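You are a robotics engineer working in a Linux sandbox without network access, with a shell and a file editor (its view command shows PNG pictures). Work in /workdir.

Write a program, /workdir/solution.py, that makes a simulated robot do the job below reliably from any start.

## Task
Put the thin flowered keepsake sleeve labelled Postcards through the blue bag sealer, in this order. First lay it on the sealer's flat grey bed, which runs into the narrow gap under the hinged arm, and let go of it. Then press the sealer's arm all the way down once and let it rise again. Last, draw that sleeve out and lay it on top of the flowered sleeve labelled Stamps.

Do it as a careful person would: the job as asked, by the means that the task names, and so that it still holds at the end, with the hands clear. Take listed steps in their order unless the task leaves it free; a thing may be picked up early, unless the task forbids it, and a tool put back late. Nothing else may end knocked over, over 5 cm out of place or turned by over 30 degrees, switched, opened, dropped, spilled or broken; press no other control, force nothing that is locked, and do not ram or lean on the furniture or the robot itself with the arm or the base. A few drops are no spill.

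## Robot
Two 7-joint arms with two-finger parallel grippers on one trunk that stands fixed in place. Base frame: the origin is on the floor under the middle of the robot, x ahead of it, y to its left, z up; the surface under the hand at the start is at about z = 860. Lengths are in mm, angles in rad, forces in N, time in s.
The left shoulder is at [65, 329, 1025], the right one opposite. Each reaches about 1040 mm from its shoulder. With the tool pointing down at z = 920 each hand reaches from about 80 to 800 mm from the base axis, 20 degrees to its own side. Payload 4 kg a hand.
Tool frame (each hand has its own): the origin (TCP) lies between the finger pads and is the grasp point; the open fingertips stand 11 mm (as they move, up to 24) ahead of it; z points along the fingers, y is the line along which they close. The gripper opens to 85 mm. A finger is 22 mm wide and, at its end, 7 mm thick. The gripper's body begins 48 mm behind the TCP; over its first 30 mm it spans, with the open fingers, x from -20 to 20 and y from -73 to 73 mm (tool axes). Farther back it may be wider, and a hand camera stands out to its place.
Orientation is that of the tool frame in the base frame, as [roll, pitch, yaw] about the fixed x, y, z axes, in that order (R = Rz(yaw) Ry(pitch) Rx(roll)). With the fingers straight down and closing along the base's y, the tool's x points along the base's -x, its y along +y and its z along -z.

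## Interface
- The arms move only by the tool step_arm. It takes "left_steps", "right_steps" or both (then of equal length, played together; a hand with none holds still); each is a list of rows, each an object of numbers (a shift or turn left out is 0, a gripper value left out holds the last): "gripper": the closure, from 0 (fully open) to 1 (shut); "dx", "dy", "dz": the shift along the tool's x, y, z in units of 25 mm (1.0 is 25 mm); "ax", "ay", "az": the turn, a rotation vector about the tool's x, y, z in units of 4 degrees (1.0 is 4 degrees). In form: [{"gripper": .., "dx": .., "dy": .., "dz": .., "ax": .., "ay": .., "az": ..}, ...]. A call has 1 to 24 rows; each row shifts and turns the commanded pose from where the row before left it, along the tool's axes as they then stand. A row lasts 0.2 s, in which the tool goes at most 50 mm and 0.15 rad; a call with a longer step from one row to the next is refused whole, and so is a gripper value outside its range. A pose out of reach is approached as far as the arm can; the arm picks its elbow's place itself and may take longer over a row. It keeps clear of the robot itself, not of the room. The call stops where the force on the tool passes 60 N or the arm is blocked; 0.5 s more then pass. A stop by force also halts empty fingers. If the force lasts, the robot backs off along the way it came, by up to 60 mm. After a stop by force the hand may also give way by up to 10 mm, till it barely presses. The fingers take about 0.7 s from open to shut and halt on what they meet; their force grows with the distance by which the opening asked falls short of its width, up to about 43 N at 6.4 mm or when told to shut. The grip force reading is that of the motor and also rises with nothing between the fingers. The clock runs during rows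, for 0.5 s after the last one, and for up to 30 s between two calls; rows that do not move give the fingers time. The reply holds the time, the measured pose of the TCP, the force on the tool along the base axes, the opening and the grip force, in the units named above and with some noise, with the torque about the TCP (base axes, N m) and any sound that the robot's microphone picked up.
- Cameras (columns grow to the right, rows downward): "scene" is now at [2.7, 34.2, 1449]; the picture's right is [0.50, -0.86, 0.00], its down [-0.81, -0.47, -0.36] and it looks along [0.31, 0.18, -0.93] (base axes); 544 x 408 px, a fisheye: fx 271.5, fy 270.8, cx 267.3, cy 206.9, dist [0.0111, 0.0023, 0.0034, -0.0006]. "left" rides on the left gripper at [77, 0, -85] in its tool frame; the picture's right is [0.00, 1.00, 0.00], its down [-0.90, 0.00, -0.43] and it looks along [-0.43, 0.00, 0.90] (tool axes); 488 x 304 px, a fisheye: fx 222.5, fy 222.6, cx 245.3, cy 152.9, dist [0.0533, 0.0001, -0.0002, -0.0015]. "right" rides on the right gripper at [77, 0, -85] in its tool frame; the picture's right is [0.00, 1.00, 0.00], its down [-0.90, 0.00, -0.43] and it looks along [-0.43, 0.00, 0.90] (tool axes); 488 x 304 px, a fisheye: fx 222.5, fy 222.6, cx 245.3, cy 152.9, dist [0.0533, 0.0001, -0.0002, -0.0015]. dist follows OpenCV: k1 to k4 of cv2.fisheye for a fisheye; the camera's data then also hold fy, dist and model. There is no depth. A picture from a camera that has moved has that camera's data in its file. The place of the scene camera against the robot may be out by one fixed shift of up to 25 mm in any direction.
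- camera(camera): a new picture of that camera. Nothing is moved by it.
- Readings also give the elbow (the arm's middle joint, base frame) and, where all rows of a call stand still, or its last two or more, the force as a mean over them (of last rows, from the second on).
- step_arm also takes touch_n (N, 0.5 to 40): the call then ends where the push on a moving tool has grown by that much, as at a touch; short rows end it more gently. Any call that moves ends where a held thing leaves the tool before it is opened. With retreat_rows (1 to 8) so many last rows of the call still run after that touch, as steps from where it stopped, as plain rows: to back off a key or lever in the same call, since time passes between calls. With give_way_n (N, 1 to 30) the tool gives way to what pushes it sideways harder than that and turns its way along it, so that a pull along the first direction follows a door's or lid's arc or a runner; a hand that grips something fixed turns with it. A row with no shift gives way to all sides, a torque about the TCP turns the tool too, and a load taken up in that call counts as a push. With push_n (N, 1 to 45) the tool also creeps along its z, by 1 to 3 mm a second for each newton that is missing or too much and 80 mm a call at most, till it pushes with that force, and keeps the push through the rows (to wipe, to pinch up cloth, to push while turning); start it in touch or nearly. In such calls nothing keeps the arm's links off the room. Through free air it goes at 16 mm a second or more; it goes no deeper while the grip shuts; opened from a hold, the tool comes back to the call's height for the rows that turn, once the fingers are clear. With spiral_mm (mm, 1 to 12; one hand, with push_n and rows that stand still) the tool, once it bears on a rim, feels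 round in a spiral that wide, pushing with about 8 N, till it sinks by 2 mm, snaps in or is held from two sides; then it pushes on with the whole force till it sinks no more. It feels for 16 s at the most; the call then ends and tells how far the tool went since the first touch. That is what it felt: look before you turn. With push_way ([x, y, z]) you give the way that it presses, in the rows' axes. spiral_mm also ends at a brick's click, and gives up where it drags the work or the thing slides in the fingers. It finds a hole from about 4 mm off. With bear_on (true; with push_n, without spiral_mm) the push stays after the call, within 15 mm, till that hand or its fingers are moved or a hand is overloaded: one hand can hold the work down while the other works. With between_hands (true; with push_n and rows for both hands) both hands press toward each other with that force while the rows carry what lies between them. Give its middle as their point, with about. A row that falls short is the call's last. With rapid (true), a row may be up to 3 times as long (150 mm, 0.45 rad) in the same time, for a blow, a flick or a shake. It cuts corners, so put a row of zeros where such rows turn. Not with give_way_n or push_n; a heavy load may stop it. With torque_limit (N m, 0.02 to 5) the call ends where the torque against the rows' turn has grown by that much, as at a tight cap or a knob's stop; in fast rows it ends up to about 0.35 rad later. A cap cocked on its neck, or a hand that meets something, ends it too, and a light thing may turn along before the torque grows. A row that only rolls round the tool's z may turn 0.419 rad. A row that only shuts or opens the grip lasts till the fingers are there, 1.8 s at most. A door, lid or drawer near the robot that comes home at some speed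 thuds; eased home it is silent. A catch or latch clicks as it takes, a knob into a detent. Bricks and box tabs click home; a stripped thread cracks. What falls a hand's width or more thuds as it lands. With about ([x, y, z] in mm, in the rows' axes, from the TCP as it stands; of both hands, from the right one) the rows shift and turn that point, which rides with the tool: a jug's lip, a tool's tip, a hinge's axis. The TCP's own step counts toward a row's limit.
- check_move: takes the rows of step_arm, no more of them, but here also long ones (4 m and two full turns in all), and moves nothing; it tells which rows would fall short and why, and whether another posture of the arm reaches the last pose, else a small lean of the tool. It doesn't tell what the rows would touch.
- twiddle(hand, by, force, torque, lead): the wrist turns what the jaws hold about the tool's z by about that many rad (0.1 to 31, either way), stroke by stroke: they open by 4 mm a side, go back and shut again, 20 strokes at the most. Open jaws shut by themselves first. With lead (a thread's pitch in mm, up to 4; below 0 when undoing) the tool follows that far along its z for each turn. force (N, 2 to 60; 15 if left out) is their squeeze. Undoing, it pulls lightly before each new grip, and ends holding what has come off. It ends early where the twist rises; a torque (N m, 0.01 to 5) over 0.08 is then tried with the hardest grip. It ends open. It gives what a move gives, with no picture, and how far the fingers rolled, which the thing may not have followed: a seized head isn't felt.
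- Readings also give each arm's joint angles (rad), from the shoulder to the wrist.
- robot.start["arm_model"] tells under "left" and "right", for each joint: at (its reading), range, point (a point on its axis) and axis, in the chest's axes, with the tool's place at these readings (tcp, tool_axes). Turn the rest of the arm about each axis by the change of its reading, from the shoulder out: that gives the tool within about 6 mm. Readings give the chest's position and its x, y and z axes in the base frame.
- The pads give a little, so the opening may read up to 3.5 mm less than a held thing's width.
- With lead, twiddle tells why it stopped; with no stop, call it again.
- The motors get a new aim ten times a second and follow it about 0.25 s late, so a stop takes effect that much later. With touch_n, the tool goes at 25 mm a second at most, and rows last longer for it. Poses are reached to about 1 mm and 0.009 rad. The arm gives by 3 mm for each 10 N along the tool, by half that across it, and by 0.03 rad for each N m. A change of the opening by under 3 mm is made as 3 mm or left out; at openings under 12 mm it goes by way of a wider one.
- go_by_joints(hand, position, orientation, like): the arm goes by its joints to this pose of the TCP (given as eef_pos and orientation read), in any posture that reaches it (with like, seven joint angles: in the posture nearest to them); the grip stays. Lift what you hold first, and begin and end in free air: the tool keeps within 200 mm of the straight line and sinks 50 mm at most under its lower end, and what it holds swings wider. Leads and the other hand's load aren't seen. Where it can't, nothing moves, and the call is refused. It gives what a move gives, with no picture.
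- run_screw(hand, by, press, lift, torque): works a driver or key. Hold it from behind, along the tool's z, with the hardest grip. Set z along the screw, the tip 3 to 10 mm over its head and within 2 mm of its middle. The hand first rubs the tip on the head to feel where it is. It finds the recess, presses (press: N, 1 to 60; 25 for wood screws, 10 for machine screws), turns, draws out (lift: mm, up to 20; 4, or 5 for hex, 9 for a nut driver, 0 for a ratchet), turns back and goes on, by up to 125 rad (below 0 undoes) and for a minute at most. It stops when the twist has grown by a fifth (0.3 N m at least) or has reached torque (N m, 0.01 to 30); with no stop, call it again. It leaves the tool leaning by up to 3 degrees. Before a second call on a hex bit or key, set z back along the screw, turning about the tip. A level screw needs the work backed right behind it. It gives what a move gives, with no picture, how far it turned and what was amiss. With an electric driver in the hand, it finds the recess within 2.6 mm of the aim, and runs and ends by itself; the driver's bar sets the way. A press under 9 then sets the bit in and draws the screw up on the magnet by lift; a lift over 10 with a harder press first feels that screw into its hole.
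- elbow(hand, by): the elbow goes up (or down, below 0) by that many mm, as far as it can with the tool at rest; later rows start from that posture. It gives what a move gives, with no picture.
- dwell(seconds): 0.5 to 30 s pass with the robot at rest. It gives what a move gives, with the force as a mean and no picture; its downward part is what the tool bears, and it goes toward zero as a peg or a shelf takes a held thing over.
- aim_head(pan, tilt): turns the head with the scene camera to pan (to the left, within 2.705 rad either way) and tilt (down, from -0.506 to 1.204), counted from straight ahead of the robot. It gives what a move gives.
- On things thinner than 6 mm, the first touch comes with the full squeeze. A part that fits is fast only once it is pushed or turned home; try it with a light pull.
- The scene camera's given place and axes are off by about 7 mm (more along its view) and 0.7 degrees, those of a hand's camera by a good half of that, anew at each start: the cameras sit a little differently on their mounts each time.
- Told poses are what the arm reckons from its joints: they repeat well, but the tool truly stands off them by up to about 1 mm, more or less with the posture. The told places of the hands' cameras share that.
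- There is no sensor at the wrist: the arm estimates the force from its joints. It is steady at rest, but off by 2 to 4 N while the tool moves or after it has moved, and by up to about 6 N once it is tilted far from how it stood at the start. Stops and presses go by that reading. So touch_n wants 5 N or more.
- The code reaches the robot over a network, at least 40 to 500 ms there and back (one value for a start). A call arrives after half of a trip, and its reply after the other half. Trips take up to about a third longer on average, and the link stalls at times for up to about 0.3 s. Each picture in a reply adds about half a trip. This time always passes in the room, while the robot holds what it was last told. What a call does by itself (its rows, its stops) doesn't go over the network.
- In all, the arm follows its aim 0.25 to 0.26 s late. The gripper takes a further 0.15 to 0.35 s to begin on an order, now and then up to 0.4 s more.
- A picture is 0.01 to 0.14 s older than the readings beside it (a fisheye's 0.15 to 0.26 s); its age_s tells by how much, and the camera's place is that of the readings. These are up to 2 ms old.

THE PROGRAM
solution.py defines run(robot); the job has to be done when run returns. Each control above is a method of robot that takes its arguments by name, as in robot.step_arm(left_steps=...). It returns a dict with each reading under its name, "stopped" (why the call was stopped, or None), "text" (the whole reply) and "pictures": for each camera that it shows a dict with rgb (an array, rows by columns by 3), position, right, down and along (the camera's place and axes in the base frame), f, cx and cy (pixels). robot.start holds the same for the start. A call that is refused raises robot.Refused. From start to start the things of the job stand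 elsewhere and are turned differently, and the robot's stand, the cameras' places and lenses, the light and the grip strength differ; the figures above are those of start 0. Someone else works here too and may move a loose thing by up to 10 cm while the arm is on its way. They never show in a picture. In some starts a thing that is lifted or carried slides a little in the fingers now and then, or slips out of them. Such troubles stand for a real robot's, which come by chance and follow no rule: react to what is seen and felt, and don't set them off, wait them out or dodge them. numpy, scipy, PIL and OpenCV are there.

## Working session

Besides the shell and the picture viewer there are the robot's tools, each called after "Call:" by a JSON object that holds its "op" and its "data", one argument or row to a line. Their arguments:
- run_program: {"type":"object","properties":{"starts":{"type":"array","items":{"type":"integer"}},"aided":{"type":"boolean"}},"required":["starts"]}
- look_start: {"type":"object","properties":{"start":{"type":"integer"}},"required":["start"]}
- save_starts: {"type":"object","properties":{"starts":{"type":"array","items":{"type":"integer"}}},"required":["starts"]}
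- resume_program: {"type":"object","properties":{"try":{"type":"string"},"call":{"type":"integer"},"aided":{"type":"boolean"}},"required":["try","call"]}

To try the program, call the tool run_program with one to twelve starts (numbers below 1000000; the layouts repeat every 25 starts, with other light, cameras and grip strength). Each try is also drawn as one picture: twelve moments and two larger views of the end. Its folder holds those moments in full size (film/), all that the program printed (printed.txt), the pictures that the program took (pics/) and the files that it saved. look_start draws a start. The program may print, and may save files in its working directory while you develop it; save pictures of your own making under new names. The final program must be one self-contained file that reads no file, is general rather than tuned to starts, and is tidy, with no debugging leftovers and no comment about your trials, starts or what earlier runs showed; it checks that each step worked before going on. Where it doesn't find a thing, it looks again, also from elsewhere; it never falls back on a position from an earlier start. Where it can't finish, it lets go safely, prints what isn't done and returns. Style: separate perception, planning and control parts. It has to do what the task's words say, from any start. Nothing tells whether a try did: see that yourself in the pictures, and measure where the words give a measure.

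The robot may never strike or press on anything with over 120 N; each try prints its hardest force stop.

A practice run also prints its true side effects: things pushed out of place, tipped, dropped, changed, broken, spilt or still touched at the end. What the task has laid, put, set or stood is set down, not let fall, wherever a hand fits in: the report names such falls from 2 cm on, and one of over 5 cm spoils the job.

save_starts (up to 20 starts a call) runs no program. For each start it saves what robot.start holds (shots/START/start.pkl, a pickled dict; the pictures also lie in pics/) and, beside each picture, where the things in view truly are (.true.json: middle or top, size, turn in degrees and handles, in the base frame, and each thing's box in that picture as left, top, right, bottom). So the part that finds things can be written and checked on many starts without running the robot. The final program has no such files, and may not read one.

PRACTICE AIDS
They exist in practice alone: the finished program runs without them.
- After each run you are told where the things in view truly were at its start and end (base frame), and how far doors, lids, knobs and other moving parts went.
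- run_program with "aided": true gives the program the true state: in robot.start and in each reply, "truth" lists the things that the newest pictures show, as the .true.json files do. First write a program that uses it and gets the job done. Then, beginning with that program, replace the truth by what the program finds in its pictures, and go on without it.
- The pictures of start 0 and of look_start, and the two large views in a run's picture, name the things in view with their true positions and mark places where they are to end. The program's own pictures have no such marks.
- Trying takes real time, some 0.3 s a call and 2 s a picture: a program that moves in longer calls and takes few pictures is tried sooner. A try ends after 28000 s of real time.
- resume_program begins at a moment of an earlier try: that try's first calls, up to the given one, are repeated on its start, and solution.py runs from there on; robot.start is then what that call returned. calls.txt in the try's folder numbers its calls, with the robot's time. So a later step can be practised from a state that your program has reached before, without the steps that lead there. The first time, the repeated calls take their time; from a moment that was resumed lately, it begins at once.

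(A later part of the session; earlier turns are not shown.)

```bash
cd /workdir && cat src/a_head.py && cut -c1-160 src/prints.py | head -30 && cat src/c_geometry.py src/d_perception.py
```

```text
"""Seal the Postcards sleeve in the bag sealer and lay it on the Stamps sleeve.

The sleeve is too thin to pick off a flat top. A shut fingertip therefore slides
it until it overhangs an edge, and a nearly level hand pinches it by its faces.

Parts: known shapes, geometry, perception, planning, control, and the job.
Lengths are in mm, forces in N and angles in rad, in the base frame.
"""
from copy import copy
from dataclasses import dataclass, replace
from itertools import islice, product

import cv2
import numpy as np
from scipy.spatial.transform import Rotation

DEG = np.pi / 180
UP = np.array([0.0, 0.0, 1.0])

# ---------------------------------------------------------------------------
# Known shapes
# ---------------------------------------------------------------------------

DESK_Z = 860.0
BED_Z = DESK_Z + 50.0

# Sleeve frame: origin in its middle, x toward the open end.
POSTCARDS, STAMPS, SEALER = "Postcards", "Stamps", "sealer"
SLEEVE_HALF = np.array([95.0, 65.0])
SLEEVE_THICK = 3.0

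# Sealer frame: origin on the sealing strip, level with the middle of the bed,
# x from the bed toward the arm. Boxes are (x0, x1, y0, y1, height over the desk).
BED = (-200, -45, -125, 125, 50)
BODY = (-45, 45, -175, 145, 50)
LEGS = ((-200, -45, 105, 128, 50), (-200, -45, -128, -105, 50))
DIAL = (-65, -45, -165, -135, 38)
HINGE = (-28, 28, -178, -135, 88)
ARM = ((-18, 18, -135, -60, 118), (-18, 18, -60, 30, 143), (-24, 24, 30, 150, 182))
PIVOT = np.array([-155.0, DESK_Z + 75.0])  # y and z
HANDLE = np.array([263.0, 20.0])  # top of the handle from the pivot, with the arm down
ARM_SWING = 16 * DEG

# Gripper, along the tool's z from the TCP.
TIP = 24.0
FINGER_HALF_WIDTH, FINGER_THICK = 11.0, 7.0
FULL_OPENING = 85.0
HEAD_TILT = 1.2

# What is printed on the sleeves, in cells of about 4 mm; the label is on the left.
INKS = {
    ".": (189, 176, 145), "r": (152, 86, 74), "b": (101, 110, 128), "o": (182, 146, 82),
    ":": (150, 134, 109), "#": (112, 96, 80), "=": (168, 168, 162),
}
PRINTS = {
    POSTCARDS: """
        ================================================
        =.....................................==========
        =..............................:r:::..==========
        =.............::.............:rrrrrr:.==========
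        =...........:rrr:::..........rrrrrrrrr==========
        =.:###.....rrrrrrrr:.bb......rrrrrrorr==========
        =..:::.....rrrrrrrrrr:bbb....rrrrroorr==========
        =...##.....rrrrrrrrrrr:bb...:rrrrrrrrr==========
        =..::......rrrrrroorr::bb::..::rrrrrrr==========
        =..::......rrrrrroorr#bbb......:rrrrrr==========
        =..::.......:rrrrrr:::bb........rrrrrr==========
        =..:#......:::#:##:bbbb........:rrrrrr==========
        =..#::...::::...:bbbbbbb......rrrrrrr:==========
        =..:::::::....bbbbbb:bbb.....:rrr#rrrr==========
        =.:##::.....bbbbbbb:obbb::::..rrroorrr==========
        =####:::::::bbbbbbb::bbb:.....rrrorrrr==========
        =####:::::::bbbo:bbbbbbbb.....rrrrrrrr==========
        =::##:##::::bbb:bbbbbbb::.....::rrrrrr==========
        =.::#::::#::bbbbbbb:bbbb#:......:::rrr==========
        =..::......::bbbbb:rr:bbb:........:rrr==========
        =..:#:.......:#bb:rrrr#bbbb........rrr==========
        =..::.........rrbbrror:bbbbb.......:rr==========
        =.:::..:.......:rrrrrrro:bb.......b:rr==========
        =.:##:..:........::rr::o:bb.....:bbbb:==========
        =..::.......bb...bbbbbbbbbbb....bbbbbb==========
        =.:::.....bbbbb.bbbbbbbbbbb.....bb::bb==========
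        =..::.....bb:bb..bbbo:bbb.......bb:bbb==========
        =.........bb:bb..bbb::bbb.......bbbbb.==========


# ---------------------------------------------------------------------------
# Geometry
# ---------------------------------------------------------------------------

def wrap(angle):
    return (angle + np.pi) % (2 * np.pi) - np.pi


def unit(angle):
    return np.stack([np.cos(angle), np.sin(angle)], -1)


def turned(points, angle):
    """Plane points turned about the origin; both arguments broadcast."""
    points = np.asarray(points, float)
    x, y, cos, sin = points[..., 0], points[..., 1], np.cos(angle), np.sin(angle)
    return np.stack([cos * x - sin * y, sin * x + cos * y], -1)


def at_height(xy, z):
    xy = np.asarray(xy, float)
    return np.concatenate([xy, np.broadcast_to(z, xy.shape[:-1])[..., None]], -1)


def grid(xs, ys):
    return np.stack(np.meshgrid(xs, ys, indexing="ij"), -1).astype(float)


def length(vectors):
    return np.linalg.norm(vectors, axis=-1)


def outside(points, box):
    """Signed distance of plane points from a rectangle (x0, x1, y0, y1, ...)."""
    beyond = np.maximum(np.array(box[0:4:2]) - points, points - np.array(box[1:4:2]))
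    return length(np.maximum(beyond, 0)) + np.minimum(beyond.max(-1), 0)


SLEEVE_BOX = (-SLEEVE_HALF[0], SLEEVE_HALF[0], -SLEEVE_HALF[1], SLEEVE_HALF[1])
SLEEVE_POINTS = grid(np.linspace(-1, 1, 11), np.linspace(-1, 1, 8)).reshape(-1, 2) * SLEEVE_HALF


@dataclass(frozen=True)
class Flat:
    """Place of a flat thing: middle of its top face, heading, and that face's normal."""
    xy: np.ndarray
    yaw: float
    z: float = DESK_Z
    normal: tuple = (0.0, 0.0, 1.0)

    @classmethod
    def of(cls, middle, axes):
        return cls(middle[:2], np.arctan2(axes[1, 0], axes[0, 0]), middle[2], tuple(axes[:, 2]))

    @property
    def middle(self):
        return at_height(self.xy, self.z)

    @property
    def tilt(self):
        return np.arccos(min(self.normal[2], 1.0))

    @property
    def axes(self):
        along = at_height(unit(self.yaw), -unit(self.yaw) @ self.normal[:2] / self.normal[2])
        along /= length(along)
        return np.column_stack([along, np.cross(self.normal, along), self.normal])

    def to_base(self, points):
        return turned(points, self.yaw) + self.xy

    def to_local(self, points):
        return turned(points - self.xy, -self.yaw)

    def height_at(self, point):
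        return self.z - (point - self.xy) @ self.normal[:2] / self.normal[2]

    def near(self, other, distance, angle):
        return length(self.xy - other.xy) < distance and abs(wrap(self.yaw - other.yaw)) < angle


def tool_axes(heading, tilt):
    """Tool pointing along a heading and down by tilt, its fingers one above the other, its camera on the left."""
    heading, tilt = np.broadcast_arrays(heading, tilt)
    z = at_height(unit(heading) * np.cos(tilt)[..., None], -np.sin(tilt))
    x = at_height(unit(heading + np.pi / 2), 0.0)
    return np.stack([x, np.cross(z, x), z], -1)


def pointing_down(yaw=0.0):
    """Tool straight down; at yaw 0 the hand camera is on the robot's side."""
    return tool_axes(yaw + np.pi / 2, np.pi / 2)


def stacked(poses):
    """A list of poses as an array of positions and an array of axes."""
    return tuple(map(np.array, zip(*poses)))


def interpolate(poses, step, turn):
    """Poses (position, axes) after the first, along a polyline, in bounded steps."""
    result = []
    for (p0, r0), (p1, r1) in zip(poses, poses[1:]):
        twist = Rotation.from_matrix(r0.T @ r1).as_rotvec()
        count = int(np.ceil(max(length(p1 - p0) / step, length(twist) / turn, 1)))
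        shares = np.arange(1, count + 1)[:, None] / count
        result += zip(p0 + shares * (p1 - p0), r0 @ Rotation.from_rotvec(shares * twist).as_matrix())
    return result


# ---------------------------------------------------------------------------
# Perception
# ---------------------------------------------------------------------------

CELL = 4.0
LEANING = 11 * DEG  # a sleeve that rests on both desk and bed is tilted by more than this


def colour_features(rgb):
    """Log brightness, redness and yellowness: light and colour cast only add constants."""
    mix = np.array([[0.1, 0.3, 0.1], [1.2, -1.2, 0.0], [0.0, 1.0, -1.0]], np.float32)
    return np.log(np.asarray(rgb, np.float32) + 4) @ mix.T


def blur(image, cells):
    return cv2.GaussianBlur(np.asarray(image, np.float32), (0, 0), cells)


class View:
    """A fisheye picture that can be read at points of the base frame."""

    def __init__(self, picture, shift=(0, 0, 0)):
        self.picture = picture
        self.axes = np.column_stack([picture["right"], picture["down"], picture["along"]])
        self.position = picture["position"] + self.axes @ shift
        self.rgb = blur(picture["rgb"], 0.7)

    def pixels(self, points):
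        picture = self.picture
        local = (points - self.position) @ self.axes
        radius = length(local[..., :2]) + 1e-9
        angle = np.arctan2(radius, local[..., 2])
        bent = angle * np.polyval([*picture["dist"][::-1], 1.0], np.minimum(angle, 1.4) ** 2)
        scale = (bent / radius)[..., None] * [picture["f"], picture["fy"]]
        return (local[..., :2] * scale + [picture["cx"], picture["cy"]]).astype(np.float32)

    def colours(self, points):
        """Colours at a grid of points; black where the picture doesn't reach."""
        return cv2.remap(self.rgb, self.pixels(points), None, cv2.INTER_LINEAR)

    def without(self, sleeve):
        """This view with a sleeve blacked out."""
        points = sleeve.middle + 1.06 * SLEEVE_POINTS @ sleeve.axes[:, :2].T
        view = copy(self)
        view.rgb = cv2.fillConvexPoly(self.rgb.copy(), cv2.convexHull(self.pixels(points).round().astype(np.int32)), 0)
        return view

    def on_plane(self, point, z):
        """Where the line of sight through a point meets a level plane."""
        sight = point - self.position
        return (self.position + sight * (z - self.position[2]) / sight[2])[:2]


class Pattern:
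    """The look of a flat face, which can be searched for and fitted in views."""

    WINDOW = 3.0  # cells over which looks are compared

    def __init__(self, points, rgb):
        self.points = at_height(points, 0.0)
        self.rgb = np.asarray(rgb, np.float32)
        self.reach = length(points).max()

    def find(self, view, planes, radius, level=False, tries=2):
        """Best fit (place, score) in about one of these planes, within radius of its middle."""
        guesses = sorted((guess for plane in planes for guess in self._guesses(view, plane, radius, tries)),
                         key=lambda guess: -guess[0])
        return max((self.fit(view, place, level) for _, place in guesses[:tries + 1]), key=lambda fit: fit[1])

    def _guesses(self, view, plane, radius, count):
        """Peaks of the colour correlation over shifts and turns in a plane."""
        cell = self.reach / 18
        span = np.arange(-20, 21) * cell
        steps = np.arange(-int(radius / cell) - 20, int(radius / cell) + 21) * cell
        places = plane.middle + grid(steps, steps) @ plane.axes[:, :2].T
        rgb = view.colours(places)
        image = self._detail(colour_features(rgb)[..., 1:], rgb.max(-1) > 12, 0.6, 12 / cell)
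        image = np.tanh(image / 0.15)
        model = colour_features(self.rgb)[..., 1:]
        model = np.tanh(self._detail(model, np.ones(model.shape[:2], bool), 0.6 * cell / CELL, 12 / CELL) / 0.15)
        first, last = self.points[0, 0, :2], self.points[-1, -1, :2]
        yaws = np.arange(0, 360, 7.5) * DEG
        scores = []
        for yaw in yaws:
            cells = (turned(grid(span, span), -yaw) - first) / (last - first) * (np.array(model.shape[:2]) - 1)
            kernel = cv2.remap(model, cells[..., ::-1].astype(np.float32), None, cv2.INTER_LINEAR)
            scores.append(cv2.matchTemplate(image, kernel, cv2.TM_CCORR) / (kernel ** 2).sum())
        best, best_yaw, places = np.max(scores, 0), yaws[np.argmax(scores, 0)], places[20:-20, 20:-20]
        for _ in range(count):
            peak = np.unravel_index(best.argmax(), best.shape)
            axes = plane.axes @ Rotation.from_rotvec(best_yaw[peak] * UP).as_matrix()
            yield best[peak], Flat.of(places[peak], axes)
            best = np.where(length(places - places[peak]) < 30, -1.0, best)

    @staticmethod
    def _detail(features, seen, fine, coarse):
        """Band-passed features; what wasn't seen counts for nothing."""
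        weight = seen.astype(np.float32)

        def mean(cells):
            return blur(features * weight[..., None], cells) / (blur(weight, cells)[..., None] + 1e-4)
        return (mean(fine) - mean(coarse)) * weight[..., None]

    def _compare(self, view, middle, axes, fine):
        """Details of picture and model, and their local gain and correlation."""
        rgb = view.colours(self.points @ axes.T + middle)
        seen = rgb.max(-1) > 12
        image = self._detail(colour_features(rgb), seen, fine, self.WINDOW + fine)
        model = self._detail(colour_features(self.rgb), seen, fine, self.WINDOW + fine)
        both, of_image, of_model = (blur((a * b).sum(-1), self.WINDOW)
                                    for a, b in ((image, model), (image, image), (model, model)))
        return image, model, both / (of_model + 1e-5), both / np.sqrt(of_image * of_model + 1e-8)

    def fit(self, view, guess, level=False):
        """Refine a place in all six freedoms, or in its plane alone.

        Returns the place and a score, the share of the face that was recognised.
        Hidden parts correlate badly and so drop out of the fit.
        """
        middle, axes = guess.middle, guess.axes
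        for index, fine in enumerate([2.0] * 6 + [1.2] * 8 + [0.7] * 8):
            image, model, gain, match = self._compare(view, middle, axes, fine)
            error = image - np.clip(gain, 0.4, 1.6)[..., None] * model
            weight = np.clip(match, 0.02, 1) ** 4 / (1 + (error ** 2).sum(-1) / 0.08 ** 2)
            sight = self.points - (view.position - middle) @ axes
            slope = np.stack(np.gradient(image, CELL, axis=(0, 1)), -1)
            freedoms = [0, 1, 5] if level or index < 3 else [0, 1, 2, 3, 4, 5]
            columns = []
            for shift, twist in np.eye(6).reshape(6, 2, 3)[freedoms]:
                motion = shift + np.cross(twist / self.reach, self.points)
                apparent = motion[..., :2] - motion[..., 2:] * sight[..., :2] / sight[..., 2:]
                columns.append((slope * apparent[:, :, None]).sum(-1).ravel())
            jacobian = np.column_stack(columns)
            weighted = jacobian.T * np.repeat(weight.ravel(), 3)
            change = np.zeros(6)
            change[freedoms] = -np.linalg.solve(weighted @ jacobian + 1e-5 * np.eye(len(freedoms)),
                                                weighted @ error.ravel())
            change *= min(1.3, 8 / (np.abs(change).max() + 1e-9))
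            middle = middle + axes @ change[:3]
            axes = axes @ Rotation.from_rotvec(change[3:] / self.reach).as_matrix()
        _, _, gain, match = self._compare(view, middle, axes, 0.7)
        whole = self._detail(colour_features(self.rgb), np.ones(match.shape, bool), 0.7, self.WINDOW + 0.7)
        contrast = (whole ** 2).sum(-1)
        score = contrast[(match > 0.8) & (gain > 0.3)].sum() / contrast.sum()
        return Flat.of(middle, axes), score


def sleeve_pattern(label):
    rgb = np.array([[INKS[mark] for mark in row] for row in PRINTS[label].split()])[::-1].swapaxes(0, 1)
    xs, ys = (((np.arange(count) + 0.5) / count * 2 - 1) * half for count, half in zip(rgb.shape, SLEEVE_HALF))
    return Pattern(grid(xs, ys), rgb)


def sealer_pattern():
    """The sealer's level top with the wood beside it, about the sealer's origin."""
    points = grid(np.arange(-222, 30, CELL), np.arange(-154, 166, CELL))
    wood, blue, grey = (135, 100, 68), (71, 83, 98), (111, 107, 103)
    rgb = np.full(points.shape[:2] + (3,), wood, float)
    for box, colour in ((BED, grey), (BODY, blue), ((-6, 6, -125, 135), (107, 82, 57))):
        share = np.clip(0.5 - outside(points, box) / CELL, 0, 1)[..., None]
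        rgb += share * (colour - rgb)
    return Pattern(points, rgb)


def find_desk_edge(view, centre, hidden):
    """The desk's front edge near centre, as a frame whose x points into the desk, or None.

    It is the line along which wood colour most steadily sets in; hidden lists
    sleeves that may lie across it.
    """
    xs, ys = np.arange(-170, 170, 1.0), np.arange(-260, 261, 8.0)
    best = (0.0, None)
    for yaw in np.arange(-12, 12.1, 0.5) * DEG:
        frame = Flat(centre, yaw)
        points = frame.to_base(grid(xs, ys))
        rgb = view.colours(at_height(points, DESK_Z))
        warmth = rgb[..., 0] * 1.0 - rgb[..., 2] * 0.5
        usable = rgb.max(-1) > 12
        for sleeve in hidden:
            usable &= outside(sleeve.to_local(points), SLEEVE_BOX) > 8
        usable = usable[4:] & usable[:-4]
        rise = np.where(usable, np.clip((warmth[4:] - warmth[:-4]) / np.percentile(warmth, 75), -0.5, 0.5), 0)
        strength = rise.sum(1) / np.maximum(usable.sum(1), 25)
        if strength.max() > best[0]:
            best = (strength.max(), Flat(frame.to_base([xs[strength.argmax() + 2], 0.0]), yaw))
    return best[1] if best[0] > 0.15 else None


class Eyes:
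    """Finds things in the cameras' pictures, and keeps how far each camera sits off its given place."""

    CLEAR, FAIR, FAINT = 0.45, 0.3, 0.2  # scores of a thing that is well seen, half hidden and mostly hidden

    def __init__(self, robot):
        self.robot = robot
        self.patterns = {POSTCARDS: sleeve_pattern(POSTCARDS), STAMPS: sleeve_pattern(STAMPS),
                         SEALER: sealer_pattern()}
        self.shifts = {}

    def view(self, camera):
        self.robot.dwell(seconds=0.5)
        return View(self.robot.camera(camera=camera)["pictures"][camera], self.shifts.get(camera, (0, 0, 0)))

    def find(self, label, view, centre, radius, least=FAINT):
        """A thing within radius of centre, or None. Unless it clearly leans, it lies on the desk or the bed."""
        pattern = self.patterns[label]
        heights = {POSTCARDS: (DESK_Z + SLEEVE_THICK, BED_Z + SLEEVE_THICK),
                   STAMPS: (DESK_Z + SLEEVE_THICK,), SEALER: (BED_Z,)}[label]
        place, score = pattern.find(view, [Flat(centre, 0.0, z) for z in heights], radius)
        if label != POSTCARDS or place.tilt < LEANING:
            z = min(heights, key=lambda height: abs(height - place.z))
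            place, flat_score = pattern.fit(view, Flat(view.on_plane(place.middle, z), place.yaw, z), level=True)
            score = max(score, flat_score)
        return place if score > least else None

    def still_at(self, camera, place):
        """Whether a camera sees the Postcards sleeve at its place."""
        seen, score = self.patterns[POSTCARDS].fit(self.view(camera), place, level=True)
        return score > self.FAINT and seen.near(place, 12 if camera in self.shifts else 25, 5 * DEG)

    def in_hand(self, view, expected):
        """The Postcards sleeve in the plane in which the hand holds it, or None."""
        pattern = self.patterns[POSTCARDS]
        place, score = pattern.find(view, [expected], 50, level=True)
        return place if score > self.CLEAR else None

    def calibrate_hand(self, camera, views, places):
        """Two views from opposite sides err oppositely; returns whether they were fit for that."""
        error = (places[1].xy - places[0].xy) / 2
        if length(error) > 15 or abs(wrap(places[1].yaw - places[0].yaw)) > 3 * DEG:
            return False
        self.shifts[camera] = at_height(error, 0.0) @ views[0].axes
        return True

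    def calibrate_scene(self, view, known):
        """Shift the scene camera so that it sees things where they are known to be."""
        errors = []
        for label, place in known.items():
            seen, score = self.patterns[label].find(view, [place], 50)
            if score > self.CLEAR:
                sight = (place.middle - view.position) / length(place.middle - view.position)
                errors.append((np.eye(3) - 0.9 * np.outer(sight, sight), place.middle - seen.middle))
        if errors:
            shift = np.linalg.lstsq(np.vstack([weight for weight, _ in errors]),
                                    np.hstack([weight @ error for weight, error in errors]), rcond=None)[0]
            self.shifts["scene"] = self.shifts.get("scene", 0) + shift @ view.axes


def handle_unchanged(views, sealer):
    """Whether two views from one place show the sealer's handle at the same height."""
    top = PIVOT + turned(HANDLE, ARM_SWING)
    points = at_height(sealer.to_base(grid(np.arange(-50, 50, 2.0), top[0] + np.arange(-90, 70, 2.0))), top[1])
    before, after = (colour_features(blur(view.colours(points), 2)) for view in views)
    return cv2.matchTemplate(before, after, cv2.TM_CCOEFF_NORMED).item() > 0.75
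```

```bash
cd /workdir && cat src/e1_arm.py src/e2_plan.py
```

```text
# ---------------------------------------------------------------------------
# Planning
# ---------------------------------------------------------------------------

TRAVEL_Z = 1110.0  # at this height the hand passes over all that stands on the desk
PINCH_TILT = 6 * DEG
INSET = 13.0  # how far inside the sleeve's edge the TCP pinches it

# Places of the sleeve's middle in the sealer's frame. Seated, its open end lies across the
# strip; it keeps away from the hinge, where the arm would meet it before being down.
TURNING = np.array([-128.0, 0.0])
SEATED = np.array([-72.0, 24.0])
DRAWN_X = -152.0


def ranked(candidates, count=6):
    """The best few of (score, plan) pairs, without their scores."""
    return [plan for _, plan in sorted(candidates, key=lambda candidate: -candidate[0])[:count]]


class ArmModel:
    """Closed-form postures of an arm, and how much room they leave."""

    UPPER_ARM, FOREARM, HAND = 420.8, 314.3, 309.5
    WRIST_BEND, WRIST_TURN = 2.04, 3.05
    SWIVELS = np.arange(-75, 76, 7.5)[:, None] * DEG
    MAST = np.array([-62.0, 0.0])

    def __init__(self, side):
        self.side, self.sign = side, 1 if side == "left" else -1
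        self.shoulder = np.array([60.0, 330.0 * self.sign, 1025.0])

    def upright(self, xy):
        """Tool straight down over a point, with its camera toward the robot and a little inward."""
        x, y = xy - self.shoulder[:2]
        return pointing_down(np.arctan2(y, x) + self.sign * 45 * DEG)

    def _links(self, pose):
        """Elbows and wrists, one for each swivel, and the room that each leaves in mm."""
        position, tool = pose[0][..., None, :], pose[1][..., None, :, 2]
        wrist = position - self.HAND * tool
        span = length(wrist - self.shoulder)[..., None]
        ahead = (wrist - self.shoulder) / span
        above = UP - ahead * ahead[..., 2:]
        above /= length(above)[..., None]
        cosine = np.clip((self.UPPER_ARM ** 2 + span ** 2 - self.FOREARM ** 2) / (2 * self.UPPER_ARM * span), -1, 1)
        out = above * np.cos(self.SWIVELS) + self.sign * np.cross(above, ahead) * np.sin(self.SWIVELS)
        elbow = self.shoulder + self.UPPER_ARM * (ahead * cosine + out * np.sqrt(1 - cosine ** 2))
        bend = np.arccos(np.clip(((wrist - elbow) * tool).sum(-1) / self.FOREARM, -1, 1))
        rooms = [(self.WRIST_BEND - bend) * 200 + 3, span[..., 0] - 245, 730 - span[..., 0],
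                 elbow[..., 2] - 1000, wrist[..., 0] - self.MAST[0] + 5]
        for share in np.linspace(0, 1, 7):
            upper, fore = self.shoulder + share * (elbow - self.shoulder), elbow + share * (wrist - elbow)
            palm = wrist + share * (self.HAND - 60) * tool
            for point, radius in ((upper, 107), (fore, 127), (palm, 117)):
                rooms.append(length(point[..., :2] - self.MAST) - radius)
            rooms += [length(palm[..., :2] - self.shoulder[:2] * [1, sign]) - 102 for sign in (1, -1)]
        return elbow, wrist, np.min(np.broadcast_arrays(*rooms), 0)

    def room(self, pose):
        """Room of the best posture; poses may come as arrays."""
        return self._links(pose)[2].max(-1)

    def posture(self, pose, flipped=False):
        """Joint angles for a pose, with the elbow high and the upper arm untwisted; poses may come as arrays.

        The wrist reaches a pose in two ways: as it is, or flipped, with its bend reversed.
        """
        elbows, wrist, rooms = self._links(pose)
        choice = np.argmax(np.minimum(rooms, 20) - 20 * np.abs(self.SWIVELS[:, 0]), -1)
        elbow = np.take_along_axis(elbows, choice[..., None, None], -2)[..., 0, :]
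        upper, fore = (elbow - self.shoulder) / self.UPPER_ARM, (wrist[..., 0, :] - elbow) / self.FOREARM
        hinge = np.cross(upper, fore) / length(np.cross(upper, fore))[..., None]
        upper_axes, fore_axes = (np.stack([np.cross(hinge, link), hinge, link], -1) for link in (upper, fore))

        def angles(axes):
            """Turn, bend and turn, with the bend forward and with it reversed."""
            forward = Rotation.from_matrix(axes).as_euler("ZYZ")
            return forward, wrap(forward * [1, -1, 1] + [np.pi, 0, np.pi])
        forward, reverse = angles(upper_axes)
        joints = [np.where(np.abs(forward[..., 2:]) < np.pi / 2, forward, reverse),
                  np.arccos((upper * fore).sum(-1, keepdims=True)),
                  angles(fore_axes.swapaxes(-1, -2) @ (pose[1] * [-1, -1, 1]))[flipped]]
        return np.concatenate(joints, -1) * [-self.sign, 1, self.sign, 1, self.sign, 1, self.sign]

    def wrist_room(self, poses, flipped):
        """How far the wrist's joints keep from their ends along these poses, and the wrist from straight."""
        joints = self.posture(stacked(poses), flipped)[:, 4:]
        return min(self.WRIST_TURN - np.abs(np.unwrap(joints[:, ::2], axis=0)).max(), np.abs(joints[:, 1]).min() - 0.15)


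LEFT, RIGHT = ArmModel("left"), ArmModel("right")


def hand_spheres(poses, opening=0.0):
    """Centres and radii of spheres that cover the hand behind its fingertips, at each pose."""
    paired = [(0, 17 + opening / 2, -20, 13), (0, 43 + 0.15 * opening, -62, 19), (55, 30, -150, 22)]
    single = [(0, 0, -100, 40), (0, 0, -140, 42), (0, 0, -180, 45), (0, 0, -230, 48), (0, 0, -310, 60),
              (77, 0, -85, 25), (50, 0, -100, 20)]
    spheres = np.array(single + paired + [(x, -y, z, radius) for x, y, z, radius in paired])
    return np.array([position + spheres[:, :3] @ axes.T for position, axes in poses]), spheres[:, 3]


def over_box(frame, box, points):
    """Distance of points from a box that stands on the desk."""
    beside, above = outside(frame.to_local(points[..., :2]), box), points[..., 2] - DESK_Z - box[4]
    return np.hypot(np.maximum(beside, 0), np.maximum(above, 0)) + np.minimum(np.maximum(beside, above), 0)


@dataclass
class Scene:
    """Where things are; edge is the desk's front edge, with x pointing into the desk."""
    edge: Flat
    sealer: Flat
    stamps: Flat
    sleeve: Flat

    @property
    def on_bed(self):
        return self.sleeve.z > (DESK_Z + BED_Z) / 2

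    def bed_place(self, xy, yaw):
        return Flat(self.sealer.to_base(xy), yaw, BED_Z + SLEEVE_THICK)

    def depth(self, points):
        """How far points lie inside the top that bears the sleeve."""
        if self.on_bed:
            return -outside(self.sealer.to_local(points), (BED[0], BODY[1], BED[2], BED[3]))
        return self.edge.to_local(points)[..., 0]

    def headroom(self, centres, radii=0.0):
        """Least distance of spheres from the sealer."""
        return min((over_box(self.sealer, box, centres) - radii).min() for box in (BED, BODY, DIAL, HINGE, *ARM))

    def from_robot(self, points):
        return np.minimum(*(length(points - arm.shoulder[:2]) - 48 for arm in (LEFT, RIGHT)))

    def sliding_room(self, middles, yaw):
        """Distance of the flat sleeve, with its middle at each of these, from what would stop it."""
        points = middles[..., None, :] + turned(SLEEVE_POINTS, yaw)
        local = self.sealer.to_local(points)
        if self.on_bed:
            return outside(local, HINGE).min(-1)
        rooms = [outside(local, box) for box in (BODY, DIAL, *LEGS)]
        return np.min(rooms + [outside(self.stamps.to_local(points), SLEEVE_BOX), self.from_robot(points)], 0).min(-1)


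def raised(pose, z=TRAVEL_Z):
    return at_height(pose[0][:2], max(z, pose[0][2])), pose[1]


def lifted(pose, height):
    return pose[0] + height * UP, pose[1]


def heading_of(axes):
    return np.arctan2(axes[1, 2], axes[0, 2])


def tilt_of(axes):
    return np.arcsin(-np.clip(axes[2, 2], -1, 1))


def plan_entry(position, heading, tilt):
    """Poses from travelling height down to just behind a position, for a hand that comes in from the side."""
    back = position - 38 * at_height(unit(heading), 0.0)
    aloft = np.array([max(back[0], 260.0), back[1], TRAVEL_Z])
    return [(point, tool_axes(heading, max(tilt, least * DEG)))
            for point, least in ((aloft, 65), (back + 90 * UP, 40), (back, 25))]


def plan_retreat(pose):
    """Poses that take an empty hand up to travelling height; one that came from the side first backs out."""
    position, axes = pose
    if tilt_of(axes) > 62 * DEG:
        return [raised(pose, DESK_Z + 130)]
    entry = plan_entry(position, heading_of(axes), tilt_of(axes))
    return entry[::-1] if position[2] < BED_Z + 50 else entry[:1]


def plan_look(arm, xy, spin=0.0):
    """A pose from which a hand's camera has a free view of what lies at xy."""
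    axes = Rotation.from_rotvec(spin * UP).as_matrix() @ arm.upright(xy)
    return at_height(xy, TRAVEL_Z) - 20 * axes[:, 0], axes


def plan_park(arm):
    xy = np.array([330.0, 430.0 if arm is LEFT else -540.0])
    return at_height(xy, TRAVEL_Z), arm.upright(xy)


def plan_route(scene, goal):
    """Points for the sleeve's middle to pass on its way to goal: straight, or round one corner."""
    start, yaw = scene.sleeve.xy, scene.sleeve.yaw
    offsets = np.arange(-8, 9) * 25.0
    corners = np.vstack([(start + goal) / 2, scene.edge.to_base(
        grid(offsets, offsets).reshape(-1, 2) + [scene.edge.to_local(goal)[0], scene.edge.to_local(start)[1]])])
    corners = corners[scene.depth(corners) >= min(scene.depth(start), scene.depth(goal)) - 1]
    shares = np.linspace(0, 1, 13)[1:, None, None]
    passed = np.concatenate([start + shares * (corners - start), corners + shares * (goal - corners)])
    scrape = np.maximum(6 - scene.sliding_room(passed, yaw), 0).mean(0)
    return np.array([start, corners[np.argmin(length(corners - start) + length(goal - corners) + 100 * scrape)], goal])


def plan_slide(scene, arm, route):
    """Paths for a shut fingertip that presses on the sleeve and draws it along a route."""
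    candidates = []
    axes = arm.upright(route.mean(0))
    for spot in SLEEVE_POINTS[outside(SLEEVE_POINTS, SLEEVE_BOX) < -12]:
        tips = route + turned(spot, scene.sleeve.yaw)
        path = [(at_height(tip, scene.sleeve.height_at(tips[0]) + TIP), axes) for tip in tips]
        room = min(scene.depth(tips).min() - FINGER_HALF_WIDTH,
                   scene.headroom(*hand_spheres(path[:1] + interpolate(path, 30, 1))))
        if room > 3:
            candidates.append((min(room, 25) - 0.03 * length(spot), path))
    return ranked(candidates, 2)


def leaning_tips(arm, contacts, z):
    """Poses that rest one corner of the shut fingertips on these points, leaning outward and back."""
    lean = np.array([-12, 16 * arm.sign]) * DEG
    upright = arm.upright(contacts.mean(0) + arm.HAND * lean)
    axes = Rotation.from_rotvec([-lean[1], lean[0], 0]).as_matrix() @ upright
    corner = axes @ (np.array([FINGER_HALF_WIDTH, FINGER_THICK, TIP]) * -np.sign(axes[2]))
    return [(at_height(contact, z) - corner, axes) for contact in contacts]


def plan_turn(scene, angle):
    """Paths for a fingertip of each hand that turn the sleeve about its middle, or None.

    The farther apart the fingertips are, the less friction they need.
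    """
    sleeve, candidates = scene.sleeve, []
    sweep = sleeve.yaw + np.linspace(0, angle, int(abs(angle) / (4 * DEG)) + 2)
    for way in unit(np.arange(0, 360, 4) * DEG):
        spot = way / np.abs(way / (SLEEVE_HALF - 11)).max()
        offsets = turned(spot, sweep)
        if offsets[:, 1].min() < 40 or min(scene.depth(sleeve.xy + arm.sign * offsets).min() for arm in (LEFT, RIGHT)) < 10:
            continue
        paths = [leaning_tips(arm, sleeve.xy + arm.sign * offsets, sleeve.z) for arm in (LEFT, RIGHT)]
        (left, radii), (right, _) = map(hand_spheres, paths)
        apart = (length(left[:, :, None] - right[:, None]) - radii[:, None] - radii).min()
        room = min(apart, scene.headroom(left, radii), scene.headroom(right, radii))
        if room > 10:
            candidates.append((length(spot) + min(room, 25), paths))
    return next(iter(ranked(candidates)), None)


def plan_press(sealer):
    """Poses of a shut fingertip that follow the handle's arc from the top to the bottom."""
    arc = PIVOT + turned(HANDLE, np.linspace(ARM_SWING, 0, 17))
    tips = sealer.to_base(np.column_stack([np.zeros(len(arc)), arc[:, 0]]))
    return [(at_height(tip, z + TIP), LEFT.upright(tips[0])) for tip, z in zip(tips, arc[:, 1])]


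@dataclass(frozen=True)
class Grasp:
    """The TCP's spot and the hand's heading in the sleeve's frame."""
    spot: np.ndarray
    angle: float

    @property
    def outline(self):
        """The sleeve's points: how far ahead of the TCP, and how far left of it."""
        return turned(SLEEVE_POINTS - self.spot, -self.angle)

    @property
    def rise(self):
        """Height of the TCP over a top at which the held sleeve just clears it."""
        return max(20.0, self.outline[:, 0].max() * np.sin(PINCH_TILT) + 4)

    @property
    def opening(self):
        return 2 * (self.rise + 8)

    def place(self, pose):
        """Where the sleeve is when the hand holds it at this pose."""
        position, axes = pose
        axes = axes[:, [2, 0, 1]] @ Rotation.from_rotvec(-self.angle * UP).as_matrix()
        return Flat.of(position - axes @ at_height(self.spot, -SLEEVE_THICK / 2), axes)

    def seen(self, pose, place):
        """The grasp that a hand at this pose has on a sleeve seen at place."""
        x, y, _ = pose[1][:, 2] @ place.axes
        return replace(self, spot=((pose[0] - place.middle) @ place.axes)[:2], angle=np.arctan2(y, x))

    def carried(self, poses):
        ahead, left = self.outline.T[..., None]
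        return np.array([position + ahead * axes[:, 2] + left * axes[:, 0] for position, axes in poses])

    def approach(self, place):
        """Poses that bring the lower finger under the overhang of a sleeve at place."""
        heading = place.yaw + self.angle
        tcp = at_height(place.to_base(self.spot), place.z - SLEEVE_THICK + self.rise)
        return plan_entry(tcp, heading, PINCH_TILT) + [(tcp, tool_axes(heading, PINCH_TILT))]


def standoff(angle):
    """How far outside an edge the TCP keeps when the hand meets it at this angle from square."""
    return TIP * np.abs(np.cos(angle)) + FINGER_HALF_WIDTH * np.abs(np.sin(angle)) + 6


def edge_stations(edge, z, span):
    """TCP points beside a front edge that the level left hand reaches, with headings and room."""
    angles, alongs = grid(np.arange(30, 81, 5) * DEG, span).reshape(-1, 2).T
    tcps, headings = edge.to_base(np.column_stack([-standoff(angles), alongs])), edge.yaw + angles
    rooms = np.min([LEFT.room((at_height(tcps, z + up) - back * at_height(unit(headings), 0.0), tool_axes(headings, tilt)))
                    for back, up, tilt in ((0, 25, PINCH_TILT), (0, 85, PINCH_TILT), (38, 115, 40 * DEG))], 0)
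    return tcps[rooms > 0], headings[rooms > 0], rooms[rooms > 0]


def desk_stations(scene):
    return edge_stations(scene.edge, DESK_Z, np.arange(0, 260, 5.0) - scene.edge.xy[1])


def pull_back(scene, place):
    """How far a sleeve at place has to come out toward the robot before it can rise past the bed."""
    local = scene.sealer.to_local(place.to_base(SLEEVE_POINTS))
    return max(np.where(np.abs(local[:, 1]) < BED[3] + 10, local[:, 0] - BED[0] + 8, 0).max(), 0)


def desk_grasps(scene, place, stations):
    """Scored grasps for a sleeve that lies at place and overhangs the desk's edge."""
    tcps, headings, rooms = stations
    spots, angles = place.to_local(tcps), headings - place.yaw

    def inside(hand_points):
        return -outside(spots + turned(np.array(hand_points)[:, None], angles), SLEEVE_BOX)
    hold = inside([(0, 0), (15, 0)]).min(0)
    fouls = inside([(-28, -20), (-28, 0), (-28, 20), (-55, -45), (-55, 45), (-55, 100)]).max(0)
    scores = 3 * np.minimum(hold, INSET) + np.minimum(rooms, 24) + np.minimum(-fouls, 5)
    return [(scores[i], Grasp(spots[i], angles[i])) for i in np.flatnonzero((hold > 6) & (fouls < 0))]


def rate_overhang(scene, place, stations):
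    """How well a sleeve at place on the desk's edge can be pinched and lifted; 0 if it can't."""
    best = max((score for score, _ in desk_grasps(scene, place, stations)), default=0)
    pull = pull_back(scene, place)
    pulled = place.to_base(SLEEVE_POINTS) - pull * unit(scene.sealer.yaw)
    room = min(scene.sliding_room(place.xy, place.yaw), scene.from_robot(pulled).min())
    if best < 35 or room < 3 or pull > 35:
        return 0
    return best + 2 * min(scene.depth(place.xy), 26) + min(room, 20) - 0.5 * pull


def plan_desk_overhang(scene):
    """Where on the desk's edge the sleeve, turned as it is, is best pinched; or None."""
    stations = desk_stations(scene)
    spots = grid(np.arange(20, 60, 2.0), np.arange(100, 300, 10.0) - scene.edge.xy[1]).reshape(-1, 2)
    places = [scene.sleeve] + [replace(scene.sleeve, xy=xy) for xy in scene.edge.to_base(spots)]
    scores = np.array([rate_overhang(scene, place, stations) for place in places])
    if scores.max() == 0:
        return None
    scores[0] *= 1.15
    return places[np.argmax(scores - 0.02 * np.array([length(place.xy - scene.sleeve.xy) for place in places]))]


def plan_bed_places(scene, grasp):
    """Places where a held sleeve can be let go on the bed, the hand still beyond its front edge."""
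    front = scene.bed_place([BED[0], 0.0], scene.sealer.yaw)
    candidates = []
    for tcp, heading, room in zip(*edge_stations(front, BED_Z, np.arange(-140, 60, 10.0))):
        yaw = heading - grasp.angle
        place = replace(front, xy=tcp - turned(grasp.spot, yaw), yaw=yaw)
        depth, aside = front.to_local(place.xy)
        if depth > 18 and abs(aside) < 70:
            askew = abs(wrap(yaw - front.yaw)) / DEG
            candidates.append((2 * min(depth, 34) + min(room, 35) - 0.1 * abs(aside) - 0.1 * askew, place))
    return ranked(candidates, 3)


def plan_bed_carry(scene, grasp, place):
    """Poses from the pinch at the desk's edge to just over place on the bed."""
    start, end = grasp.approach(scene.sleeve)[-1], grasp.approach(place)[-1]
    clear = start[0] - pull_back(scene, scene.sleeve) * at_height(unit(scene.sealer.yaw), 0.0)
    return [(clear, start[1]), raised((clear, start[1]), end[0][2] + 14), raised(end, end[0][2] + 14)]


def lengthwise(scene, yaw):
    """The heading nearest to yaw at which the sleeve's long sides run into the sealer."""
    return yaw + wrap(2 * (scene.sealer.yaw - yaw)) / 2


def square_grasp(scene, yaw):
    """The grasp at the middle of that long side of the sleeve which faces the bed's left edge."""
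    angle = wrap(scene.sealer.yaw - np.pi / 2 - lengthwise(scene, yaw))
    return Grasp(-unit(angle) * (SLEEVE_HALF - INSET), angle)


def plan_bed_overhang(scene, yaw):
    """Where the sleeve overhangs the bed's left edge far enough for its square grasp."""
    grasp = square_grasp(scene, yaw)
    askew = wrap(yaw + grasp.angle - scene.sealer.yaw + np.pi / 2)
    offset = turned(grasp.spot, yaw - scene.sealer.yaw)
    return scene.bed_place([DRAWN_X, BED[3] + standoff(askew) - offset[1]], yaw)


@dataclass(frozen=True)
class Laying:
    """Poses with openings that set the sleeve down, the wrist's posture, and poses that carry it there."""
    lower: list
    openings: list
    flipped: bool
    carry: list = None

    @property
    def finish(self):
        """The corners of the way down and back up."""
        return [self.lower[0], self.lower[10], self.lower[-1], *plan_retreat(self.lower[-1])]


def plan_lowering(grasp, goal, heading, tilt):
    """Poses and openings that set a held sleeve down at goal in the middle of a top.

    Its far edge lands first, short of the goal, since it glides on as the grip
    opens. The hand tips up, lowers the near edge on its lower finger and draws
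    that finger out.
    """
    (near, _), (far, _) = grasp.outline.min(0), grasp.outline.max(0)
    ahead, depth, overlap = at_height(unit(heading), 0.0), far - near, TIP - near
    aside = turned([0, grasp.outline[:, 1].mean()], heading)
    far_edge = at_height(goal.xy - aside, goal.z) + (depth / 2 - 24) * ahead
    steep = tilt + 21 * DEG
    lowest = np.arcsin((FINGER_THICK * np.cos(steep) + 3 + overlap * np.sin(steep)) / depth)
    poses, openings = [], []
    for share in np.linspace(0, 1, 11):
        axes = tool_axes(heading, tilt + share * (steep - tilt))
        slope, opening = tilt + share * (lowest - tilt), SLEEVE_THICK + 42 * share ** 0.7
        near_edge = far_edge + depth * (np.sin(slope) * UP - np.cos(slope) * ahead)
        poses.append((near_edge - near * axes[:, 2] + opening / 2 * axes[:, 1], axes))
        openings.append(opening)
    away = poses[-1][0] - (overlap * np.cos(steep) + 25) * ahead, tool_axes(heading, steep + 10 * DEG)
    poses += interpolate([poses[-1], away], 4, 1)
    return poses, openings + openings[-1:] * (len(poses) - len(openings))


def plan_layings(scene, grasp, lead, postures=(False, True)):
    """Ways to take the sleeve, held at the last of the lead poses, to the top of the Stamps sleeve; best first.

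    The hand keeps away from what stands behind the sealer or beyond the Stamps
    sleeve: it comes from the side of the bed or of the robot.
    """
    sealer, stamps, candidates = scene.sealer, scene.stamps, []
    back = max(sealer.to_local(stamps.xy)[0] + 50, BODY[1])
    for heading, tilt in grid(sealer.yaw + np.arange(-120, 11, 5) * DEG, np.array([24, 33, 42]) * DEG).reshape(-1, 2):
        lower, openings = plan_lowering(grasp, stamps, heading, tilt)
        centres, radii = hand_spheres([lower[0], lower[5], lower[10], lower[-1]], 30)
        room = scene.headroom(centres, radii)
        reach = LEFT.room(stacked([lower[0], lower[-1], raised(lower[0], 1000), raised(lower[-1])])).min()
        if room < 18 or reach < 12 or (sealer.to_local(centres[..., :2])[..., 0] + radii).max() > back:
            continue
        askew = abs(wrap(2 * (heading - grasp.angle - stamps.yaw))) / 2
        for laying in (Laying(lower, openings, flipped) for flipped in postures):
            wrist = LEFT.wrist_room(interpolate(laying.finish, 40, 0.1), laying.flipped)
            if wrist > 0.15:
                score = min(room, 35) + 0.5 * min(reach, 40) + 100 * min(wrist, 0.35) - (0.6 * askew + tilt) / DEG
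                candidates.append((score, laying))
    layings = (replace(laying, carry=plan_stamps_carry(scene, grasp, lead, laying)) for laying in ranked(candidates, 25))
    return list(islice((laying for laying in layings if laying.carry), 3))


def plan_stamps_carry(scene, grasp, lead, laying):
    """A low and nearly level way to over a laying that keeps hand and sleeve off the sealer, or None."""
    start, end, candidates = lead[-1], laying.lower[0], []
    first, last = (scene.sealer.to_local(grasp.place(pose).xy) for pose in (start, end))
    heading, swing = heading_of(start[1]), wrap(heading_of(end[1]) - heading_of(start[1]))
    for height, tilt, share in product((70, 90, 115, 145), (18 * DEG, tilt_of(end[1])), (0.0, 0.5, 1.0)):
        axes = tool_axes(heading + share * swing, tilt)
        corner = scene.sealer.to_base([min(first[0], last[0]), last[1]]) - grasp.place((np.zeros(3), axes)).xy
        carry = [(at_height(xy, BED_Z + height), turn) for xy, turn in (
            (start[0][:2], tool_axes(heading, 18 * DEG)), (corner, axes), (end[0][:2], end[1]))]
        poses = interpolate(carry, 25, 0.15)
        room = min(scene.headroom(*hand_spheres(poses)), scene.headroom(grasp.carried(poses)))
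        if room > 16 and LEFT.room(stacked(poses)).min() > 8:
            wrist = LEFT.wrist_room(interpolate([*lead, *carry, *laying.finish], 30, 0.1), laying.flipped)
            if wrist > 0.12:
                candidates.append((min(room, 25) + 100 * min(wrist, 0.25) - 0.2 * height - 0.1 * tilt / DEG, carry))
    return next(iter(ranked(candidates)), None)
```

```bash
cd /workdir && cat src/f_control.py
```

```text
# ---------------------------------------------------------------------------
# Control
# ---------------------------------------------------------------------------

class Trouble(Exception):
    """A step didn't have the effect that it should."""


class Stopped(Trouble):
    """A move met something."""


class Short(Trouble):
    """A move ended off its aim."""


class Arm:
    """One arm and its gripper; aim is the pose that was last commanded."""

    MOST_ROWS = 24
    SWING_PLACES = ((290.0, 1160.0), (260.0, 1130.0), (320.0, 1130.0), (260.0, 1190.0))  # x and z

    def __init__(self, robot, model):
        self.robot, self.model, self.side = robot, model, model.side
        self.reply = robot.start
        self.aim = self.pose
        self.trail = []
        self.high_x = 430.0  # beyond this, a shelf may hang over a raised wrist

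    def read(self, name):
        return np.asarray(self.reply[f"{self.side}_{name}"], float)

    @property
    def pose(self):
        return self.read("eef_pos"), Rotation.from_euler("xyz", self.read("orientation")).as_matrix()

    @property
    def holds(self):
        return SLEEVE_THICK / 3 < self.read("gripper_width") < 2 * SLEEVE_THICK

    def shifted(self, shift):
        return self.aim[0] + shift, self.aim[1]

    def rows(self, poses):
        rows = []
        for (p0, r0), (p1, r1) in zip([self.aim] + poses, poses):
            values = np.r_[(p1 - p0) @ r0 / 25, Rotation.from_matrix(r0.T @ r1).as_rotvec() / (4 * DEG)]
            rows.append(dict(zip(("dx", "dy", "dz", "ax", "ay", "az"), values.tolist())))
        return rows

    def can_follow(self, poses):
        """Whether the arm gets along these poses from its present posture."""
        try:
            reply = self.robot.check_move(**{f"{self.side}_steps": self.rows(poses[:self.MOST_ROWS])})
        except self.robot.Refused:
            return False
        return not reply.get(f"{self.side} hand would fall short")

    def settle(self, reply, poses, slack=8.0):
        """Take note of where a call along these poses has left the arm."""
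        self.reply = reply
        self.aim = position, axes = self.pose
        if reply["stopped"]:
            return
        if length(position - poses[-1][0]) > slack or Rotation.from_matrix(axes.T @ poses[-1][1]).magnitude() > 0.08:
            raise Short(f"the {self.side} arm fell short of its aim")
        self.aim = poses[-1]
        self.trail += poses

    def play(self, poses, openings=(), slack=8.0, **options):
        """Run one row for each pose; returns why it was stopped, or None."""
        for first in range(0, len(poses), self.MOST_ROWS):
            part = poses[first:first + self.MOST_ROWS]
            rows = self.rows(part)
            for row, opening in zip(rows, openings[first:]):
                row["gripper"] = float(1 - opening / FULL_OPENING)
            self.settle(self.robot.step_arm(**{f"{self.side}_steps": rows}, **options), part, slack)
            if self.reply["stopped"]:
                return self.reply["stopped"]
        return None

    def follow(self, poses, **options):
        stopped = self.play(poses, **options)
        if stopped:
            raise Stopped(f"the {self.side} arm was {stopped}")

    def move(self, *poses, step=35.0, turn=0.14, **options):
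        self.follow(interpolate([self.aim, *poses], step, turn), **options)

    def feel(self, pose, force, step=2.0):
        """Go toward a pose until something is touched; returns whether it was."""
        return bool(self.play(interpolate([self.aim, pose], step, 0.05), touch_n=force))

    def grip(self, *openings):
        self.play([self.aim] * (len(openings) + 3), openings)

    def shut(self):
        if self.read("gripper_width") > 1:
            self.grip(0.0)

    def aloft(self, pose, z=TRAVEL_Z):
        """A pose at travelling height from which this one is come down to."""
        return np.array([min(pose[0][0], self.high_x), pose[0][1], z]), pose[1]

    def retreat(self):
        """Raise the empty hand; once it is above all things, it needn't get farther."""
        poses = plan_retreat(self.aim)
        try:
            self.move(*poses, self.aloft(poses[-1]), step=25)
        except Short:
            if self.aim[0][2] < TRAVEL_Z - 60:
                raise

    def swing(self, pose, flipped):
        """Go by the joints to above a pose, into the model's posture; returns whether it could."""
        for x, z in self.SWING_PLACES:
            start, goal = ((np.array([x, place[0][1], z]), place[1]) for place in (self.aim, pose))
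            if self.can_follow([start]):
                self.move(start)
            try:
                reply = self.robot.go_by_joints(hand=self.side, position=goal[0].tolist(),
                                                orientation=Rotation.from_matrix(goal[1]).as_euler("xyz").tolist(),
                                                like=self.model.posture(goal, flipped).tolist())
            except self.robot.Refused:
                continue
            self.settle(reply, [goal])
            if reply["stopped"]:
                raise Stopped(f"the {self.side} arm was {reply['stopped']}")
            if (self.read("joint angles")[5] < 0) == flipped:
                return True
        return False

    def roll(self, angle):
        """Turn the last joint by an angle."""
        shares = np.linspace(0, 1, int(abs(angle) / 0.3) + 2)[1:, None]
        turns = Rotation.from_rotvec(shares * self.model.sign * angle * UP).as_matrix()
        self.follow([(self.aim[0], self.aim[1] @ turn) for turn in turns])

    def reach(self, *paths, flipped=None):
        """Travel to the start of the first path that can be followed to its end; returns its index.

        Left to itself the arm lets its elbow sink where a joint nears its end,
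        so it is first brought near the model's posture; right into it, if the
        wrist's posture is given.
        """
        if self.aim[0][2] < TRAVEL_Z - 1:
            self.retreat()
        goal = self.aloft(paths[0][0])
        change = self.model.posture(goal) - self.read("joint angles")
        twisted = (np.abs(change[[2, 4, 5]]) > [1.0, 1.3, 1.5]).any()
        for swing in (twisted, not twisted) if flipped is None else (True,):
            if swing and not self.swing(goal, bool(flipped)):
                continue
            if not (swing or twisted) and abs(change[6]) > 1.5:
                self.roll(change[6])
            for index, path in enumerate(paths):
                way = [self.aloft(path[0]), *path]
                if self.can_follow(way):
                    self.move(*way[:2])
                    return index
        raise Trouble(f"the {self.side} arm found no way to where it is needed")

    def park(self):
        pose = plan_park(self.model)
        if length(self.aim[0] - pose[0]) > 1:
            self.reach([pose])

    def press_on(self, pose, depth):
        """Feel down with the shut fingertips for a top at pose, and press by depth; returns the height's error."""
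        if not self.feel((pose[0] - 14 * UP, pose[1]), 5.0):
            raise Trouble(f"the {self.side} hand felt nothing where the sleeve should be")
        self.move((at_height(pose[0][:2], self.aim[0][2] - depth), pose[1]), slack=12)
        return self.aim[0][2] - pose[0][2]


def move_together(paths):
    """Play equally long lists of poses, one for each arm, in one call."""
    robot = next(iter(paths)).robot
    reply = robot.step_arm(**{f"{arm.side}_steps": arm.rows(poses) for arm, poses in paths.items()})
    for arm in paths:
        arm.reply, arm.aim = reply, paths[arm][-1]
    for arm, poses in paths.items():
        arm.settle(reply, poses, 12.0)
    if reply["stopped"]:
        raise Stopped(f"the arms were {reply['stopped']}")
```

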